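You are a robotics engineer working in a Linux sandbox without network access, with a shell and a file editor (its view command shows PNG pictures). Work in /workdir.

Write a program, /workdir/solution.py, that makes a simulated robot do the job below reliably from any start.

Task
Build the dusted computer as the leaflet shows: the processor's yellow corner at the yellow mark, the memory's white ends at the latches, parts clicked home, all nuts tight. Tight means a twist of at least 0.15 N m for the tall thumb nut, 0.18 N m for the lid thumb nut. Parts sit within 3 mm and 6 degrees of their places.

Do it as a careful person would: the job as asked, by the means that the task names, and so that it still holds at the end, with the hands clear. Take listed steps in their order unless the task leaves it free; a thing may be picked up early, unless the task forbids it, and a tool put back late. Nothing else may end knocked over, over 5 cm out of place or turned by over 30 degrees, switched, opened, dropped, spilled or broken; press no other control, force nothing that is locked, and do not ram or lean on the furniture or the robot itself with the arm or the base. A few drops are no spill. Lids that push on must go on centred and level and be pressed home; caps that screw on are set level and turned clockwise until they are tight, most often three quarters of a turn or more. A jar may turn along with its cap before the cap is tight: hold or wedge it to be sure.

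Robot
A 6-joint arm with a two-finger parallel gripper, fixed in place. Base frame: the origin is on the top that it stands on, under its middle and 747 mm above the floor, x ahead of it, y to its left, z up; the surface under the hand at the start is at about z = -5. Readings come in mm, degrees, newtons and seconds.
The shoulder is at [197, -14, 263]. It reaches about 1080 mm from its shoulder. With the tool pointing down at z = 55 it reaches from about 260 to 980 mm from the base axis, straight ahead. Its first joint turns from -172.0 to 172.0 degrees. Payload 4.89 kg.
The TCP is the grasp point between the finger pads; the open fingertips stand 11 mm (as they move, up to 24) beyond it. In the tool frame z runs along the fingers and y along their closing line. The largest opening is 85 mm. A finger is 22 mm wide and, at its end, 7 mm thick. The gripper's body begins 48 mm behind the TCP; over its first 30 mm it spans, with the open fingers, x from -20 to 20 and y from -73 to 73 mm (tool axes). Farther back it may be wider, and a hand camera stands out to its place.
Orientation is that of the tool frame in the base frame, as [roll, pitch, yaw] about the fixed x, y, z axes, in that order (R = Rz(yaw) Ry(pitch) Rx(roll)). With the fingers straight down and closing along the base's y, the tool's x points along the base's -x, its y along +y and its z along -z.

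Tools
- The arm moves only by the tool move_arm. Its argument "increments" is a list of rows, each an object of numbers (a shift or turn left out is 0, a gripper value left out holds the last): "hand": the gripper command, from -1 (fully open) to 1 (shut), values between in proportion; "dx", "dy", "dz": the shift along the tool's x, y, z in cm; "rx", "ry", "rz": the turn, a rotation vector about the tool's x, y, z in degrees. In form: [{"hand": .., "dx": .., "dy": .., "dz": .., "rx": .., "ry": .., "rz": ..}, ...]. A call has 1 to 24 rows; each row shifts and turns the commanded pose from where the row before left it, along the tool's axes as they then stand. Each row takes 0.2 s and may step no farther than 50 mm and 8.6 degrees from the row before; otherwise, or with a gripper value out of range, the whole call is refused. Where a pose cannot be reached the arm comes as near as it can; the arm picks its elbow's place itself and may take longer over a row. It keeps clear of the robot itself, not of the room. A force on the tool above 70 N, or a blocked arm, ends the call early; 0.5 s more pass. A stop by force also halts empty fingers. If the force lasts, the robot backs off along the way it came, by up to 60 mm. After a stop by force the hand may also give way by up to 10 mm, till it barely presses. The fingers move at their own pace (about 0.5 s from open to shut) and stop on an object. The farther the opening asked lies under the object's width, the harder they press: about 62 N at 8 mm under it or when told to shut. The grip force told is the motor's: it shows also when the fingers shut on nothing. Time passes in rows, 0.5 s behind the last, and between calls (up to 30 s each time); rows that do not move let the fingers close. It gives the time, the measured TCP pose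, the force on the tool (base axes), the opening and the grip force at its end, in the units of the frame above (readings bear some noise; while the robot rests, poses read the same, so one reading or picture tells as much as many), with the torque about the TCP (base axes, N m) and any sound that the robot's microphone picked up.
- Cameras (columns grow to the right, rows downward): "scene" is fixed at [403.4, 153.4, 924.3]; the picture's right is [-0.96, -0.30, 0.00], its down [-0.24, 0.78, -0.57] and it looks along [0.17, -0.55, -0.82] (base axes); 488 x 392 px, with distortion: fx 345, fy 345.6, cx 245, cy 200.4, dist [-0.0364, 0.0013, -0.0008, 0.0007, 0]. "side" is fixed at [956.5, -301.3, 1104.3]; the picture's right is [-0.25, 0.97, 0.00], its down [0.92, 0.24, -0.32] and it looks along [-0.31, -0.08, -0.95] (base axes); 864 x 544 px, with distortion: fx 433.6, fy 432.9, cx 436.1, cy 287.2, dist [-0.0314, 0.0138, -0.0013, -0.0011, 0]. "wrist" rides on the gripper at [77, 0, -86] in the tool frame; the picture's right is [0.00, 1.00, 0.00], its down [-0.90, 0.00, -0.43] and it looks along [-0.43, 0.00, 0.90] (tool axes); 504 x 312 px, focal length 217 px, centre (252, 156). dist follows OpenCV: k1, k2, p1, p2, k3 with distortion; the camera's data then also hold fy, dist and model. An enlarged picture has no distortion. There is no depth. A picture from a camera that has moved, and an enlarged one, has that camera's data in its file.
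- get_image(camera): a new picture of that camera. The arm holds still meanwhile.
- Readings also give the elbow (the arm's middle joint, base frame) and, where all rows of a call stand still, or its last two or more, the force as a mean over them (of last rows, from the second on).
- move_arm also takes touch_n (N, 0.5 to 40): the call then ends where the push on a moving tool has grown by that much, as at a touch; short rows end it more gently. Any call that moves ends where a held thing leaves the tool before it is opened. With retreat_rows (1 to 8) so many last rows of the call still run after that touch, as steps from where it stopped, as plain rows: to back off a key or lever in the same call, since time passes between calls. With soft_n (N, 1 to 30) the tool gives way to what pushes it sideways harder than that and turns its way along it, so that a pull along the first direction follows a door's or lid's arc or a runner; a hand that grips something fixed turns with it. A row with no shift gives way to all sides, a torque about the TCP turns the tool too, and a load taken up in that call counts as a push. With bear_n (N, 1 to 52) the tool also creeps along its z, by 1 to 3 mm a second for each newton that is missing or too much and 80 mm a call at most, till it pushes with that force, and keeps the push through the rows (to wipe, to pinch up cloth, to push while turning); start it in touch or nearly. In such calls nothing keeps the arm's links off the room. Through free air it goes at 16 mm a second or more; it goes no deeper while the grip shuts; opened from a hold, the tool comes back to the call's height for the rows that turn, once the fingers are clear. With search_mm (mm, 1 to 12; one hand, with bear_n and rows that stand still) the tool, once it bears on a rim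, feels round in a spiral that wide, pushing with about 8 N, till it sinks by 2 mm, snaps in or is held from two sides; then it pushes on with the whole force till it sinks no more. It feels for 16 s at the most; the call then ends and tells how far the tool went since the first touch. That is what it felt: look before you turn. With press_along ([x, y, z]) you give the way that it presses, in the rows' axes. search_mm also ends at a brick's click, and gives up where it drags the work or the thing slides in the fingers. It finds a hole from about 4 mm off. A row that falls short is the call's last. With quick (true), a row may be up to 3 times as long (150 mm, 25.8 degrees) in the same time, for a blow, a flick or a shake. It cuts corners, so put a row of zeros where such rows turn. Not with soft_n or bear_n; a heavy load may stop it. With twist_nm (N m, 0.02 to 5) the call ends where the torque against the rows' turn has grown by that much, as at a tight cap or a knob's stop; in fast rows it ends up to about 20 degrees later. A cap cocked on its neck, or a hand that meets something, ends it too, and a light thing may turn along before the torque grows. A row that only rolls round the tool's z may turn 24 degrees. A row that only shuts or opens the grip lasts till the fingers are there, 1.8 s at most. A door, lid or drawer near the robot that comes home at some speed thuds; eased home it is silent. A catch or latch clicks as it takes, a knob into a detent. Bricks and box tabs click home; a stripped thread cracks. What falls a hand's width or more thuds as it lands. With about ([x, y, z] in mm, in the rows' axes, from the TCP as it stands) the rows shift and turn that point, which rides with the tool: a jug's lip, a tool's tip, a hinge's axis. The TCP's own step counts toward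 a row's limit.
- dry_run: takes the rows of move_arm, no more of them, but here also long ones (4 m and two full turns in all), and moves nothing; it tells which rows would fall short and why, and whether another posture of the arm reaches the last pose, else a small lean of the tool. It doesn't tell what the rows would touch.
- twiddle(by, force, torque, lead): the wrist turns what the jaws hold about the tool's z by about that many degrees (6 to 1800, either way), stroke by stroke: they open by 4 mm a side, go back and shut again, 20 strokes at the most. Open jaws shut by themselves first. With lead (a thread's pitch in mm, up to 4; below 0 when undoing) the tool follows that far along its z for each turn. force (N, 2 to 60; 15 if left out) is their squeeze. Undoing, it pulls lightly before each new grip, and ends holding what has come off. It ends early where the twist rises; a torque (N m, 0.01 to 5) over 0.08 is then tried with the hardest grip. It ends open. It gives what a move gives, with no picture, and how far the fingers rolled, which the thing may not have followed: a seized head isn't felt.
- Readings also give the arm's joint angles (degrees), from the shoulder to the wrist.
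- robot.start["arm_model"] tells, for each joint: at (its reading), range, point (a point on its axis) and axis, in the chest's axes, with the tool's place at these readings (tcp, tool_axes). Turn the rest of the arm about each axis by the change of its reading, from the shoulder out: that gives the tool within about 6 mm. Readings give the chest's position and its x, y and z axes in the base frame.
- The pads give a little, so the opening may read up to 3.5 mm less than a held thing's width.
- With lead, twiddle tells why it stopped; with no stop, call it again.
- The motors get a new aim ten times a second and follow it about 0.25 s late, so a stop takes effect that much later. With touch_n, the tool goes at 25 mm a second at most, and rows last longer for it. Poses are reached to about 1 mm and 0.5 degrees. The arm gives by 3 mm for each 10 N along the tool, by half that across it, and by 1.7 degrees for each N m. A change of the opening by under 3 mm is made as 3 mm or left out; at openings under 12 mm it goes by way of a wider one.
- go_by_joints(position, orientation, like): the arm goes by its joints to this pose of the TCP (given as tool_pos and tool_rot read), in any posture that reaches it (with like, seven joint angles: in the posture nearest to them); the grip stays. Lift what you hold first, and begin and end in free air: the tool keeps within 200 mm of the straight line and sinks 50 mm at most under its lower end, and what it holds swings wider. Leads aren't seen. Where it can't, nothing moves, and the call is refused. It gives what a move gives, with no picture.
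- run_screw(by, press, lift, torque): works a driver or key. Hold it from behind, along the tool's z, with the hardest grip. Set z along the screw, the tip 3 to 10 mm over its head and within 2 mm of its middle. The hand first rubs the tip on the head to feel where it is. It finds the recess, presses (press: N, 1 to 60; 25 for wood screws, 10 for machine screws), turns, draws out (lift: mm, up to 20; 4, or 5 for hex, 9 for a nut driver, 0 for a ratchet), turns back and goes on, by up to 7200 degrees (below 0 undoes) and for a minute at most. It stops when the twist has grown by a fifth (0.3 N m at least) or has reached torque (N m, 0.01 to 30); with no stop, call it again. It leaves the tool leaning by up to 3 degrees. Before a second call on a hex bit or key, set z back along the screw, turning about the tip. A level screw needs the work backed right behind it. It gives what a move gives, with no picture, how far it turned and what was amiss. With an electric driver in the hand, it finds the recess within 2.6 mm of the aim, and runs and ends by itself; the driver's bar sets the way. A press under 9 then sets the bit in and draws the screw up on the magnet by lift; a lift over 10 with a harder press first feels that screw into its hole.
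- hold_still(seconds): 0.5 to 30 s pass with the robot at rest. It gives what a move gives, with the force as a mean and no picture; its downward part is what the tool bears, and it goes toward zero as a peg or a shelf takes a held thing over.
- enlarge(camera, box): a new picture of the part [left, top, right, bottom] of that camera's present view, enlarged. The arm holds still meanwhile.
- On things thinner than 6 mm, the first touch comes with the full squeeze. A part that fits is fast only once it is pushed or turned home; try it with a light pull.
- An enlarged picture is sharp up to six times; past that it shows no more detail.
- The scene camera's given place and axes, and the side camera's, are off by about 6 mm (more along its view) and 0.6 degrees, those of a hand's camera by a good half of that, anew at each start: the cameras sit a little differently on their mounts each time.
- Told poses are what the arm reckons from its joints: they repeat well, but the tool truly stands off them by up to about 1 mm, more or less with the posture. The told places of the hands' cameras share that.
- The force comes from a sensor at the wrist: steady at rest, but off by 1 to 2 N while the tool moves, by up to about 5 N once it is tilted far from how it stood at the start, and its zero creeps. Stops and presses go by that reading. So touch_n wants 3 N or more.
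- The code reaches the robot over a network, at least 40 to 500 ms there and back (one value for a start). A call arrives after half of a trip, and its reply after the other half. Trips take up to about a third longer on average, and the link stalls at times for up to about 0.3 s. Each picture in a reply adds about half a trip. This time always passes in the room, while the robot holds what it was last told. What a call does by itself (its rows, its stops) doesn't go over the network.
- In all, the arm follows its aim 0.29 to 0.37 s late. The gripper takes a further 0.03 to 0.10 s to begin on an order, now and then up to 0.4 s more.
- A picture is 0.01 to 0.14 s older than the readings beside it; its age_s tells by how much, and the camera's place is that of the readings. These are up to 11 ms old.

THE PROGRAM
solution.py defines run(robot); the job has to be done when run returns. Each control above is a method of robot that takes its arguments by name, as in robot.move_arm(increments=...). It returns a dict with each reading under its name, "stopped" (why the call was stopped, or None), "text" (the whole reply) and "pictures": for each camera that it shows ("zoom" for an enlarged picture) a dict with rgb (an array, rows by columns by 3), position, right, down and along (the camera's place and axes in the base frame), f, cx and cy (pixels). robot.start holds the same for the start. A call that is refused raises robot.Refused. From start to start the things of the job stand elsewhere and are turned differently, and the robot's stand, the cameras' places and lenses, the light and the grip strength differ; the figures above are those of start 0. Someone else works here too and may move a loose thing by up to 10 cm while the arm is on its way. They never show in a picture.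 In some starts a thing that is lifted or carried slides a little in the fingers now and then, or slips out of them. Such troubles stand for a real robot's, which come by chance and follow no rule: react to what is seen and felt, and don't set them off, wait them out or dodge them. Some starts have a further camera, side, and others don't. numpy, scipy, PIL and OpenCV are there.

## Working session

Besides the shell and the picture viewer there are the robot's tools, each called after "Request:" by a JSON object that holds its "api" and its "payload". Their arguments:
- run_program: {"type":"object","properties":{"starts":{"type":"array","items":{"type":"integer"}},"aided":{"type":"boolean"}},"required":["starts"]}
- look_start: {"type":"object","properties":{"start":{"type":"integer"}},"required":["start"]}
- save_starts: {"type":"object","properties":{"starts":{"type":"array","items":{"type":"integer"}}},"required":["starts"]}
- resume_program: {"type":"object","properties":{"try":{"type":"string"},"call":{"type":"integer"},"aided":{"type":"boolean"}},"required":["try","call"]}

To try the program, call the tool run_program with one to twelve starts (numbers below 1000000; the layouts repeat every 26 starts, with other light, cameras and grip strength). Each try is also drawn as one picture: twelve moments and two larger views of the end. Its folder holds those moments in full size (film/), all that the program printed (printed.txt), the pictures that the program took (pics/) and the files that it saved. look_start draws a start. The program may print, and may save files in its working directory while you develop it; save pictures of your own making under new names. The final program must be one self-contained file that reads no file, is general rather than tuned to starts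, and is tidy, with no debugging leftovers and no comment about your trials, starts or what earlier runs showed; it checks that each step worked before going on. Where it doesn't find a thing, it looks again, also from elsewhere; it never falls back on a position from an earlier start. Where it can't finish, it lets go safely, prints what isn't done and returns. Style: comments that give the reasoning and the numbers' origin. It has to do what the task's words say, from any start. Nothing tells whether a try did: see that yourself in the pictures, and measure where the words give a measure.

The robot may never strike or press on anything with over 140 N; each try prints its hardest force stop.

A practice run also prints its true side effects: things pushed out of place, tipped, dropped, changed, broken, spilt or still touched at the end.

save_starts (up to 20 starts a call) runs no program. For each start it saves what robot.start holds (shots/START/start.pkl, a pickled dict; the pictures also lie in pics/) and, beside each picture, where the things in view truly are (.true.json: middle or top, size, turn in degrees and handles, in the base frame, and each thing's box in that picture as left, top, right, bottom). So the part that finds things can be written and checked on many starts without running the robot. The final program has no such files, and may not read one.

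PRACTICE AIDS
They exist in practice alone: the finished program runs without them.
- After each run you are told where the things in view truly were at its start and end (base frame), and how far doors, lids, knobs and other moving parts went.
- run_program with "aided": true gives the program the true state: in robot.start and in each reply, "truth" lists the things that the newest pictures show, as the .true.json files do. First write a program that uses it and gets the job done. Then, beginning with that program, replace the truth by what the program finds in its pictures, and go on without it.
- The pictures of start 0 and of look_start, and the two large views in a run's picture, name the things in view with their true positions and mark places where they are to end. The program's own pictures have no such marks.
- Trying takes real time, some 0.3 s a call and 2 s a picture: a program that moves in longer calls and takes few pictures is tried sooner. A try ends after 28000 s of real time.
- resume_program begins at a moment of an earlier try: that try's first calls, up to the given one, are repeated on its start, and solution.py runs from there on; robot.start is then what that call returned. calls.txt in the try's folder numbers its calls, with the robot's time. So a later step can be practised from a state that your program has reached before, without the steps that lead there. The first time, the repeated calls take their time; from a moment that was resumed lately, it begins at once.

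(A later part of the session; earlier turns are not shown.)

```bash
cd /workdir && ls && wc -l src/*.py && ls runs | tail -20
```

```text
exp
out
pics
runs
shots
solution.py
src
src_ctx2
src_ctx3
src_ctx4
start0
tools
    16 src/00_head.py
    82 src/10_geometry.py
   123 src/20_shape.py
   296 src/30_vision.py
   143 src/35_search.py
    62 src/40_kinematics.py
   264 src/50_things.py
   241 src/55_kit.py
   164 src/60_arm.py
   225 src/70_bench.py
   305 src/75_eyes.py
   319 src/80_builder.py
  2240 total
020_start0
021_start0
022_start0
023_start1
023_start6
024_start1
024_start6
025_start11
025_start17
025_start20
025_start24
025_start3
025_start8
026_start0
027_start1
027_start17
027_start24
027_start3
027_start6
027_start8
```

```bash
cd /workdir && cat src/80_builder.py
```

```text
# ----------------------------------------------------------------- builder

MOST_TRIES = 12  # at one part, before the job is given up
# Two and a half times the twist asked for, since a reading is off by up to 0.15 N m,
# and half of what the fingers can bring to bear.
TIGHT = 0.45
STROKE_STEP = 20  # degrees of a row that turns a nut
# Where a part is tried, along and across the pads. The grip fixes it across them, so it is mostly off along them.
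ASIDES = ((0, 0), (0, 0), (0.8, 0), (-0.8, 0), (0, 0.6), (0, -0.6), (1.6, 0), (-1.6, 0), (2.4, 0), (-2.4, 0))


class Builder:
    """The steps of the job."""

    def __init__(self, robot):
        self.arm = Arm(robot)
        self.bench = Bench(self.arm)
        self.eyes = Eyes(self.bench)
        self.grip, self.seat = None, None  # how the part in work is held, and where it is going

    def grasp(self, part, grip):
        arm, bench, views = self.arm, self.bench, []

        def goal(rise):
            return shift(z=rise) @ part.lie @ grip.coming

        planned = bench.awkwardness(part, goal(0), grip.opening)
        bench.travel(bench.free_above(goal(70)))
        arm.jaws(OPEN)
        self.eyes.look_at(part, views)
        if bench.awkwardness(part, goal(0), grip.opening) > planned + 60:
            raise Trouble("there is less room beside it than there seemed to be")
        arm.jaws(grip.opening)
        top, tips = apply(part.T, part.shape.points)[:, 2].max(), apply(goal(0), fingertip(grip.width) * Z)[2]
        above = max(22, top - tips + 8)
        if not arm.line(goal(above), 10, touch_n=6):
            raise Trouble("the hand met something above it")
        self.eyes.look_at(part, views)
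        arm.settle(goal(above), 0.5)
        if not arm.line(goal(0), 4, touch_n=5) and apart(arm.tool, goal(0))[0] > 2:
            raise Trouble("the fingers met something beside it")
        arm.settle(goal(0), 0.6, 1)
        DEV.keep("before", [self.arm.picture()], [(part, part.T)])
        if not arm.grip(grip.width):
            raise Astray(part)
        # The jaws bring the part to their middle and square to their pads; the rest of their miss stays.
        miss = to_twist(inv(arm.tool) @ (part.T if part.doubt is AS_FOUND else part.lie) @ grip.coming)
        bench.held, bench.in_hand = part, from_twist(miss * (1, 0, 1, 0, 1, 0)) @ inv(grip.T)
        if not arm.rise(25, 5, touch_n=8):
            arm.line(goal(0), 2, touch_n=6)
            self.let_go()
            raise Trouble("it caught on something as it was lifted")
        part.on = None

    def let_go(self):
        arm, bench = self.arm, self.bench
        arm.ease()
        bench.held.T, bench.held = arm.tool @ bench.in_hand, None
        arm.jaws(self.grip.opening)

    def withdraw(self):
        """Rise from a part and open the jaws wide, out of the camera's way."""
        if not self.arm.rise(50, 8, touch_n=5):
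            raise Trouble("the fingers caught on something")
        self.arm.jaws(OPEN)

    def height(self, seat):
        """How far the held part is above a seat."""
        return (self.arm.tool @ self.bench.in_hand - seat.pose)[2, 3]

    def lower(self, seat, snaps=False):
        """Bring the held part down into a seat. Where it sticks, lift it, look again and try a little aside."""
        arm, bench = self.arm, self.bench

        def goal(rise, along=0.0, across=0.0):
            tool = seat.pose @ inv(bench.in_hand)
            return shift(*(rise * Z + along * unit(np.cross(tool[:3, 1], Z)) + across * tool[:3, 1])) @ tool

        bench.travel(bench.free_above(goal(seat.depth + 30)))
        self.eyes.look_at_seat(seat, 90, 2)
        for attempt, aside in enumerate(ASIDES):
            if not arm.line(goal(seat.depth + 5), 5, touch_n=8 if attempt else 4):
                raise Trouble("it met something above its place")
            if seat.base is not None:
                self.eyes.look_at_seat(seat, 45, 0.5)
                arm.settle(goal(seat.depth + 3, *aside), angle=min(0.3, 30 / bench.held.shape.extent))
            arm.line(goal(-4, *aside), 1, touch_n=3.5)
            allowed = 6 if seat.base is None else seat.catch + min(1.8 + 0.3 * attempt, 3)
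            DEV.log("height", attempt, self.height(seat))
            if self.height(seat) < allowed and (not snaps or self.press(seat, attempt > 1)):
                return
            arm.ease()
            if seat.base is None:
                break
        raise Trouble("it does not go into its place")

    def press(self, seat, insist):
        """Press the held part, by steps up to the 45 N that a fit may take and a little more, till it snaps home.

        False if it stands on something and does not sink at all.
        """
        start = self.height(seat)
        for force in (15, 25, 35, 45, 52):
            self.arm.bear(force)
            if self.arm.snapped:
                self.arm.bear(force)
                return True
            if force > 20 and start - self.height(seat) < 0.7 and not insist:
                break
        return start - self.height(seat) > 2.5 or self.height(seat) < 2

    def press_with_fingertips(self, part, seat):
        """Press home a part that slid in the fingers instead."""
        arm, top = self.arm, part.shape.points[:, 2].max()
        tool = shift(*apply(seat.pose, (0, 0, top + fingertip(0)))) @ pose((seat.pose @ part.grips[0].T)[:3, :3])
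        tool = min((tool, tool @ turn(Z, 180)), key=self.bench.effort)
        self.bench.travel(shift(z=50) @ tool)
        arm.jaws(0)
        arm.line(shift(z=-2) @ tool, 3, touch_n=4)
        for force in (25, 40, 52):
            if not arm.snapped:
                arm.bear(force)
        arm.ease()
        self.withdraw()

    def stroke(self, nut):
        """The tool pose at a nut from which the hand can turn farthest, and by how many steps."""
        bench, grip, runs = self.bench, nut.grips[0], [[]]
        tools = [nut.seat.pose @ turn(Z, angle) @ grip.T for angle in range(0, 360, STROKE_STEP)]
        rolls = [(solution[0][6], tool) for tool in tools if (solution := self.arm.kinematics.solve(tool))]
        for roll, tool in sorted(rolls, key=first):
            if abs(roll) < 168 and bench.clearance(tool, grip.opening, bench.obstacles(nut)) > -1:
                runs[-1].append(tool)
            else:
                runs.append([])
        run = max(runs, key=len)
        if len(run) < 5:
            raise Trouble("there is no room to turn it")
        return run[0], len(run) - 1

    def screw(self, nut, turns=None):
        """Turn a nut down stroke by stroke, by so many turns, or else till it is tight."""
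        arm, grip = self.arm, nut.grips[0]
        start, steps = self.stroke(nut)
        left = 360 * (nut.seat.catch / nut.pitch + 3 if turns is None else turns)
        arm.jaws(grip.opening)
        if apart(arm.tool, start)[0] > 8:
            self.bench.travel(start)
        while left > STROKE_STEP:
            back = arm.kinematics.solve(start)[0][6] - arm.reply["joint angles"][6]
            if abs(back) > 10:
                count = int(abs(back) / 23) + 1
                arm.roll(back / count, count, twist_nm=0.3)
            arm.line(start)
            arm.settle(start, 0.6, 0.6)
            zero, begin = arm.twist, arm.reply["joint angles"][6]
            if not arm.grip(grip.width):
                raise Astray(nut)
            end = begin + min(steps * STROKE_STEP, left)
            # Fast while it runs freely, then by small steps with a reading after each.
            arm.roll(STROKE_STEP, int((end - begin) / STROKE_STEP), bear_n=3, twist_nm=0.3)
            DEV.log("twist", arm.twist - zero, arm.reply["joint angles"][6] - begin)
            while arm.twist - zero < TIGHT and arm.reply["joint angles"][6] < end - 10:
                arm.roll(5, 2)
                DEV.log("twist", arm.twist - zero)
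            tight, left = arm.twist - zero >= TIGHT, left - (end - begin)
            arm.jaws(grip.opening)
            if tight:
                return
        if turns is None:
            raise Trouble("it does not get tight")

    def fasten(self, part, seat):
        """Turn or press home a part that has reached its seat; False if it does not sit as it should then."""
        mate = next((other for other in self.bench.parts if other.name == part.name and other.built), None)
        if part.pitch:
            # The first nut of a pair is left 0.8 mm short for now, or it would cock what it holds.
            way = min((part.T - seat.pose)[2, 3], seat.catch) - 0.8
            self.screw(part, None if mate else way / part.pitch)
            self.withdraw()
        if part.snaps and not self.arm.snapped:
            self.press_with_fingertips(part, seat)
        if part.snaps and self.arm.snapped:
            part.T = seat.pose
        elif not self.eyes.is_seated(part, seat, 2 if part.pitch and not mate else 0.2):
            return False
        if part.pitch and mate:
            for nut in (mate, part):
                self.screw(nut)
                self.withdraw()
        part.built, part.on, self.arm.snapped = True, seat.base, False
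        return True

    def deliver(self, part):
        """Take the held part to where it is going."""
        seat = self.seat
        for_good = seat.base is part.seat.base
        self.lower(seat, for_good and part.snaps)
        self.let_go()
        if not (for_good and part.pitch):
            self.withdraw()
        if not for_good:
            part.doubt = ON_THE_MAT if seat.base is None else part.play if part.rest is UPRIGHT else AS_PUT_DOWN
            part.T, part.on = part.lie, seat.base
        elif not self.fasten(part, seat):
            raise Astray(part)

    def put_away(self):
        """Put the held part down in a free place; failing that, let it go where it first touches."""
        arm, bench, part = self.arm, self.bench, self.bench.held
        rest = part.rests[part.rank(self.seat.pose)]
        for _, _, self.seat in bench.ways_down(part, arm.tool @ bench.in_hand, [(0, self.grip)], rest):
            try:
                return self.deliver(part)
            except Trouble as trouble:
                if isinstance(trouble, Slip) or bench.held is None:
                    raise
                break
        arm.rise(bench.height - arm.tool[2, 3], 4, touch_n=4)
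        self.let_go()
        raise Astray(part)

    def advance(self, part):
        """Build a part in, or else bring it one step nearer to that."""
        bench = self.bench
        if bench.held is None:
            seat = part.seat_reached()
            if seat and self.fasten(part, seat):
                return
            way = bench.direct_way(part, part.lie)
            cost, self.grip, self.seat = bench.way_round(part, part.lie) if way is NO_WAY else way
            if self.grip is None:
                raise Trouble("the hand cannot get at it")
            DEV.log("way", cost, self.grip.T, self.seat.T)
            self.arm.snapped = False
            self.grasp(part, self.grip)
        self.deliver(part)

    def take_note(self, trouble):
        """Note what a trouble tells of where things are."""
        bench = self.bench
        if isinstance(trouble, Slip) and bench.held:
            part, bench.held = bench.held, None
            part.T, part.on, part.missing = self.arm.tool @ bench.in_hand, None, True
        elif isinstance(trouble, Astray):
            trouble.thing.missing = True
        else:
            bench.mishaps.append(self.arm.tool)

    def get_clear(self):
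        """Free the fingers of anything but a carried part, and rise into free air."""
        arm, bench = self.arm, self.bench
        arm.ease()
        if bench.held is None and arm.held_width:
            arm.jaws(arm.held_width + 8)
        arm.line(bench.free_above(arm.aim), 8, touch_n=12)
        if bench.held is None and bench.is_free(arm.aim):
            arm.jaws(OPEN)

    def look_again(self, part, place):
        """After a trouble at a place, find out how things stand."""
        needed = (self.bench.frame, self.bench.holder, part.seat.base, part)
        if place is not None and not any(thing.missing for thing in needed):
            self.eyes.take_stock(place, NEAR, None)
        for thing in needed:
            if thing.missing:
                self.eyes.seek(thing)

    def build(self):
        """Work through the leaflet; after each trouble look how things stand, and go on from there."""
        bench, tries, place, second_try = self.bench, dict.fromkeys(self.bench.parts, 0), None, False
        DEV.restore(self) or self.eyes.get_bearings()
        while part := bench.held or next((part for part in bench.parts if not part.built), None):
            DEV.mark(part.name, self)
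            tries[part] += 1
            if tries[part] > MOST_TRIES:
                raise Hopeless(f"the {part.name} could not be built in")
            try:
                if place is not None:
                    self.get_clear()
                self.look_again(part, place)
                second_try = bench.held is not None and not second_try
                if bench.held and not (second_try and self.is_due(part)):
                    self.put_away()
                elif self.is_due(part):
                    self.advance(part)
                place = None
            except Hopeless:
                raise
            except Trouble as trouble:
                print(f"Trouble with the {part.name}: {trouble}.")
                DEV.log("TROUBLE", part.name, trouble)
                self.take_note(trouble)
                place = self.arm.tool[:3, 3]

    def is_due(self, part):
        return all(earlier.built for earlier in self.bench.parts[:self.bench.parts.index(part)])

    def leave(self):
        """End with empty hands, well above the work."""
        with suppress(Trouble):
            if self.bench.held:
                self.put_away()
        with suppress(Trouble):
            self.bench.held = None
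            self.get_clear()
            self.bench.travel(self.bench.free_above(shift(z=60) @ self.arm.aim))


def run(robot):
    builder = Builder(robot)
    try:
        builder.build()
        print("The computer is built.")
    except Trouble as trouble:
        left = ", ".join(part.name for part in builder.bench.parts if not part.built)
        print(f"Stopped, because {trouble}. Not done: {left}.")
    finally:
        builder.leave()
```

```bash
cd /workdir && cat src/75_eyes.py
```

```text
# -------------------------------------------------------------------- eyes

SURE, LIKELY = 0.7, 0.5  # merits of a sighting; look-alikes reach about 0.5
NEAR, FAR = 120, 240  # how far round a place a search goes; someone may move a thing by 100 mm
SURVEY_HEIGHT = 540  # of the camera: the whole mat is in view and the hand is well above the leaflet


class Astray(Trouble):
    """A thing is not where it was thought to be."""

    def __init__(self, thing):
        super().__init__(f"the {thing.name} was not where it should be")
        self.thing = thing


class Eyes:
    """Finding things with the cameras."""

    def __init__(self, bench):
        self.bench, self.arm = bench, bench.arm
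        self.panoramas = []

    def tool_for(self, eye, heading, lean):
        """The tool pose that puts the camera at a place; at a lean of 25 it looks straight down."""
        return flat(*eye, heading) @ turn(X, 180) @ turn(Y, lean) @ shift(*-self.arm.lens[:3, 3])

    def sightings(self, thing, view, middle, radius, most=6):
        """A thing's fits in a view, as it usually rests on the plane through a middle."""
        fits = sightings(view, thing.shape, thing.usual, thing.period if thing.usual is UPRIGHT else 360,
                         middle, radius, self.bench.screens(*self.bench.load(thing)), most)
        twins = [t.middle for t in self.bench.parts if t is not thing and t.name == thing.name and not t.missing]
        return [fit for fit in fits if all(norm(apply(fit.T, thing.corners().mean(0)) - twin) > 15 for twin in twins)]

    def surveys(self, places):
        """Panoramas from high above each place, looking four ways."""
        root = self.arm.kinematics.root[:2]
        for place in places:
            way = place[:2] - root
            eye = (*(root + way * np.clip(norm(way), 450, 620) / norm(way)), SURVEY_HEIGHT)
            tools = [self.tool_for(eye, bearing(way) + heading, 20) for heading in (20, 100, 190, 280)]
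            tools = [tool for tool in tools if self.bench.is_free(tool)]
            while tools:
                tools.sort(key=self.bench.effort)
                self.bench.travel(tools.pop(0))
                self.panoramas = self.panoramas[-5:] + [self.arm.panorama()]
                DEV.keep("survey", self.panoramas[-1:])
                yield self.panoramas[-1]

    def find(self, things, views):
        """Go through views till all the things have been seen for sure; else make do with likely sightings."""
        best = {thing: Fit(None, 0, 0) for thing in things}
        for thing in things:
            thing.missing = True
        for view in views:
            for thing in things:
                if thing.missing:
                    middle = (*self.bench.frame.T[:2, 3], self.bench.height)
                    best[thing] = best_of([best[thing], *self.sightings(thing, view, middle, 680)])
                    if best[thing].merit > SURE + 0.1 * (thing is self.bench.leaflet):
                        self.bench.move(thing, best[thing].T)
            if not any(thing.missing for thing in things):
                break
        for thing in things:
            if best[thing].merit > LIKELY:
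                self.bench.move(thing, best[thing].T)
            DEV.seen("find", thing, best[thing])

    def find_frame(self):
        """The fixed cameras tell roughly where the frame is; the hand's camera makes sure."""
        frame, hints = self.bench.frame, []
        middle = (*self.arm.kinematics.root[:2], self.bench.height)
        self.arm.line(shift(z=SURVEY_HEIGHT - 110 - self.arm.tool[2, 3]) @ self.arm.tool)
        for camera in self.arm.robot.start["pictures"]:
            view = View(self.arm.robot.get_image(camera=camera)["pictures"][camera], Mount())
            hints += self.sightings(frame, view, middle, 950)[:1]
        places = [fit.T[:3, 3] for fit in sorted(hints, key=lambda fit: -fit.merit) if fit.merit > 0.1]
        DEV.log("hints", [(fit.merit, fit.T[:2, 3]) for fit in hints])
        for view in self.surveys(places + [self.arm.tool[:3, 3]]):
            fit = best_of(self.sightings(frame, view, middle, 950))
            if fit.merit > LIKELY - 0.1:
                self.bench.move(frame, fit_edges([view], frame.shape, fit.T, (8, 8, 12, 0.3, 0.3, 2), 4).T)
                self.bench.height = frame.T[2, 3]
                beside = view.project(1.12 * frame.shape.surround["not dark"], frame.T)
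                self.arm.mount.mat = np.median(sample(view.rgb, beside), axis=0)
                DEV.seen("find", frame, fit)
                return
        raise Trouble("the frame is nowhere to be seen")

    def circle(self, points):
        """Views of some points from all sides, or as nearly so as the arm gets."""
        bench, middle, views = self.bench, points.mean(0), []
        outward = bearing(middle - self.arm.kinematics.root)
        for heading, lean in ((320, 25), (280, -5), (220, 45), (180, 0), (100, 40), (80, 0), (30, 5)):
            for tip, distance, share in itertools.product((0, -15, 15, -30, -45), (270, 330, 400), (1, 0.5, 0)):
                tool = self.tool_for((0, 0, 0), heading, 15 + share * (lean - 15))
                tool = flat(*middle, outward) @ turn(Y, tip) @ tool
                tool = shift(*-distance * (tool @ self.arm.lens @ turn(X, 8))[:3, 2]) @ tool
                if bench.is_free(tool, 2 * TRAVEL_MARGIN):
                    bench.travel(tool)
                    views.append(self.arm.close_up(points))
                    if bench.held:
                        views[-1].blinds.append((bench.held.shape, self.arm.tool @ bench.in_hand))
                    break
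        return views

    def calibrate(self):
        """Fit the camera's mounting error and the frame's pose to views of the frame from all sides."""
        bench, frame = self.bench, self.bench.frame
        views = self.circle(apply(frame.T, frame.corners(8) * (1, 1, 0.5)))
        fit = fit_edges(views, frame.shape, level(frame.T), (10, 10, 10, 0.05, 0.05, 2), 9, mount=self.arm.mount)
        DEV.keep("calib", views)
        DEV.seen("calib", frame, fit, len(views), to_twist(self.arm.mount.error))
        if fit.support < 0.6 or len(views) < 4:
            raise Trouble("the views of the frame do not agree")
        frame.T, bench.height = level(fit.T), fit.T[2, 3]

    def lookouts(self):
        """Places from above which the table can be searched."""
        yield self.bench.frame.T[:3, 3]
        if self.bench.mat is None:
            self.map_mat()
        T, half = self.bench.mat
        yield from sorted((apply(T, (*(0.6 * half * corner), 0)) for corner in CORNERS), key=norm)

    def get_bearings(self):
        """Find everything on the table."""
        bench = self.bench
        self.find_frame()
        self.panoramas = []
        views = self.surveys(self.lookouts())
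        fixtures = [bench.holder, bench.leaflet]
        self.find(fixtures, views)
        for thing in fixtures:
            if thing.missing:
                raise Trouble(f"the {thing.name} is nowhere to be seen")
        self.map_mat()
        mat, half = bench.mat
        if apply(inv(mat), bench.leaflet.T[:3, 3])[1] < 0:
            mat = mat @ turn(Z, 180)
        bench.walls.append((wall_shape(), mat @ shift(y=-half[1])))
        self.calibrate()
        self.find(fixtures + [part for part in bench.parts if part.berth is None],
                  itertools.chain(self.panoramas, views))
        for part in bench.parts:
            if part.berth is not None:
                bench.move(part, part.berth.pose)
                part.on, part.doubt = bench.holder, part.play
        self.map_mat()

    def map_mat(self):
        """Note the mat's outline: the patch of its colour that lies round the frame."""
        steps = np.arange(-700, 700, 4)
        cells = lattice(steps, steps, (0,)) + self.bench.frame.T[:3, 3]
        is_mat = np.any([view.inside(view.project(cells)) & (view.likeness("mat", cells) > 0.7)
                         for view in self.panoramas], axis=0)
        grid = cv2.erode(is_mat.reshape(len(steps), -1).astype(np.uint8), np.ones((3, 3)))
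        labels = cv2.connectedComponents(grid)[1].ravel()
        beside = labels[self.bench.frame.shape.distance(apply(inv(self.bench.frame.T), cells)) < 20]
        middle, size, heading = cv2.minAreaRect(np.float32(cells[np.isin(labels, beside[beside > 0]), :2]))
        lengthwise = flat(*middle, self.bench.height, heading + 90 * (size[0] < size[1]))
        self.bench.mat = lengthwise, np.array([max(size), min(size)]) / 2

    def check(self, thing, views):
        """Correct a thing's pose by views from all sides, or note that it is missing."""
        bench, others = self.bench, self.bench.screens(thing)
        doubt = ANYHOW if thing in bench.parts else ON_THE_MAT
        fit = fit_edges(views, thing.shape, thing.T, doubt, 1, others, inv(thing.rest))
        DEV.seen("check", thing, fit)
        if fit.count > len(thing.shape.points) / 2:  # else too little of it shows
            if fit.support < 0.55:
                thing.missing = True
            elif apart(fit.T, thing.T)[0] > 1:
                self.note(thing, fit.T)

    def note(self, thing, T):
        bench = self.bench
        if thing not in bench.parts:
            return bench.move(thing, flat(*T[:2, 3], thing.T[2, 3], bearing(T[:3, 0])))
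        # A round part's rests are told with its x upward.
        bench.move(thing, T @ turn(Z, bearing(T[2, :3])) if thing.period == ANY_TURN else T)
        thing.built = thing.built and thing.seat_reached() is not None
        if not thing.built:
            thing.on, thing.doubt = bench.carrier(thing), AS_FOUND

    def take_stock(self, middle, radius, wanted):
        """Look at a place from all sides: check all that is loose there, and search for what is missing."""
        bench, middle = self.bench, np.array([*middle[:2], self.bench.height])
        views = self.circle(middle + lattice((-radius, radius), (-radius, radius), (0, 30)))
        DEV.keep("stock", views)
        DEV.mark("stock", None)
        loose = [part for part in bench.parts if not (part.built and (part.snaps or part.pitch))]
        near = [thing for thing in (bench.frame, bench.holder, *loose) if thing is not bench.held and (
            thing is wanted or thing.T is not None and norm(thing.middle - middle) < radius + thing.shape.extent + 60)]
        for thing in near:
            if not thing.missing:
                self.check(thing, views)
            if thing.missing:
                hunches = [fit.T for view in views[:3] for fit in self.sightings(thing, view, middle, 1.5 * radius)[:1]]
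                if thing in bench.parts:
                    hunches += [shift(z=rise) @ seat.pose for seat in (thing.seat, thing.berth) if seat
                                for rise in {0, seat.catch}]
                others = bench.screens(*bench.load(thing))
                top = max((apply(T, shape.points)[:, 2].max() for shape, T in others if shape.extent < 170), default=0)
                fit = locate(views, thing, [T for T in (*hunches, thing.T) if T is not None], others, bench,
                             max(top + 10, bench.height + 60))
                DEV.seen("locate", thing, fit)
                if fit.merit > LIKELY:
                    self.note(thing, fit.T)
                elif thing in bench.parts and thing.built:
                    thing.missing = False  # it is seen nowhere else, so it only shows badly

    def seek(self, thing):
        """Search for a missing thing where it was, then in a wider circle, then all over the table."""
        places = [(thing.middle, radius) for radius in (NEAR, FAR)] if thing.T is not None else []
        for middle, radius in places + [(place, FAR) for place in self.lookouts()]:
            if thing.missing:
                self.take_stock(middle, radius, thing)
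        if thing.missing:
            raise Hopeless(f"the {thing.name} is nowhere to be seen")

    def frame_on(self, thing, T, margin=10, most_tiles=2):
        return self.arm.close_up(apply(T, thing.corners(margin)), most_tiles)

    def refit(self, thing, views, guess, doubt, pivot=UPRIGHT, more=()):
        """Fit a thing near a guess, and judge the fit by its edges and colours."""
        others = [*self.bench.screens(thing), *more]
        fit = fit_closely(views, thing.shape, guess, doubt, others, pivot)
        DEV.seen("refit", thing, fit, "by", to_twist(inv(guess @ pivot) @ fit.T @ pivot))
        return fit

    def look_at(self, part, views):
        """Add a view of a lying part to views and correct its pose."""
        bench, holder = self.bench, self.bench.holder
        if part.on is holder and not views:
            fit = self.refit(holder, [self.arm.picture()], holder.T, (4, 4, 0.3, 0.02, 0.02, 2))
            if fit.support < 0.6:
                raise Astray(holder)
            bench.move(holder, fit.T)
        views.append(self.frame_on(part, part.T))
        fit = self.refit(part, views, part.T, part.doubt, inv(part.rest))
        DEV.keep("look", views, [(part, fit.T)], self.bench.screens(part))
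        if fit.support < (0.6 if fit.merit > 0.3 else 0.8):
            raise Astray(part)
        part.T = fit.T

    def look_in_hand(self, view):
        """Correct how the held part sits in the hand: it can slide and swivel between the pads.

        One picture tells little of depth, so a slide is believed only if it explains more of the
        edges that run across the picture, since those are the ones that it would move.
        """
        bench, part = self.bench, self.bench.held
        guess, pads = self.arm.tool @ bench.in_hand, inv(bench.in_hand) @ shift(z=fingertip(self.arm.opening) - 5)

        def crosswise(fit):
            _, pixels, normals = view.outline(part.shape, fit.T, bench.screens())
            contrast = view.edges_near(pixels, normals, max(2.0, 0.5 * view.scale(self.arm.tool[:3, 3])))[1]
            return np.mean([0, *(contrast[abs(normals[:, 1]) > 0.7] > FAINT_EDGE)])

        kept, *slid = (self.refit(part, [view], guess, (along, 0.3, deep, 0.02, swivel, 0.2), pads)
                       for along, deep, swivel in ((0.4, 0.03, 0.03), (3, 3, 0.5), (5, 5, 5)))
        best = kept if kept.support > 0.5 else Fit(guess, 0.5, 0)
        for fit in slid:
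            if fit.support > best.support and crosswise(fit) > crosswise(best) + 0.1:
                best = fit
        DEV.log("in hand", [kept, *slid, best].index(best))
        bench.in_hand = inv(self.arm.tool) @ best.T

    def look_at_seat(self, seat, span, doubt):
        """Correct the held part's pose and its seat's from one picture, so that the camera's errors cancel."""
        bench, part, base = self.bench, self.bench.held, seat.base
        around = seat.pose[:3, 3] + lattice((-span, span), (-span, span), (0,))
        view = self.arm.close_up(np.vstack([apply(self.arm.tool @ bench.in_hand, part.corners(5)), around]), 6)
        DEV.keep("seat", [view], [(part, self.arm.tool @ bench.in_hand)])
        self.look_in_hand(view)
        held = (part.shape, self.arm.tool @ bench.in_hand)
        if base is None:
            spots = seat.pose[:3, 3] + lattice(*[np.arange(-20, 21, 4)] * 2, (0,))
            spots = spots[view.sees(spots, Shape(1), UPRIGHT, [held, *bench.screens()])]
            if (view.likeness("mat", spots) < 0.1).sum() > 15:
                raise Trouble("something lies where it was to be put down")
            return
        doubts = (doubt, doubt, 0.2, 0.01, 0.01, doubt / 4)
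        fit = self.refit(base, [view], base.T, doubts, shift(*seat.T[:3, 3]), [held])
        DEV.keep("seat", [view], [(part, held[1]), (base, fit.T)], bench.screens(base))
        if fit.count > 80:  # else too little of it shows
            if fit.support > 0.6:
                bench.move(base, fit.T)
            elif doubt > 1:
                raise Astray(base)

    def is_seated(self, part, seat, short=0.2):
        """Whether a picture shows a part in its seat, the right way round, within half of what is allowed.

        short is how far above its seat it may still be.
        """
        views = [self.frame_on(part, seat.pose, 15, 4)]
        seated, free = (self.refit(part, views, seat.pose, doubt)
                        for doubt in ((0.7, 0.7, short, 0.2, 0.2, 1), (3, 3, 3, 4, 4, 3)))
        DEV.keep("built", views, [(part, seated.T), (part, free.T)])
        miss = to_twist(inv(seat.pose) @ free.T) * (1, 1, 1, 1, 1, part.period != ANY_TURN)
        if free.support > seated.support + 0.06 and (norm(miss[:3]) > 1.3 + short or norm(miss[3:]) > 3):
            return False
        part.T = seated.T
        return seated.support > 0.55 and seated.merit > 0.15
```

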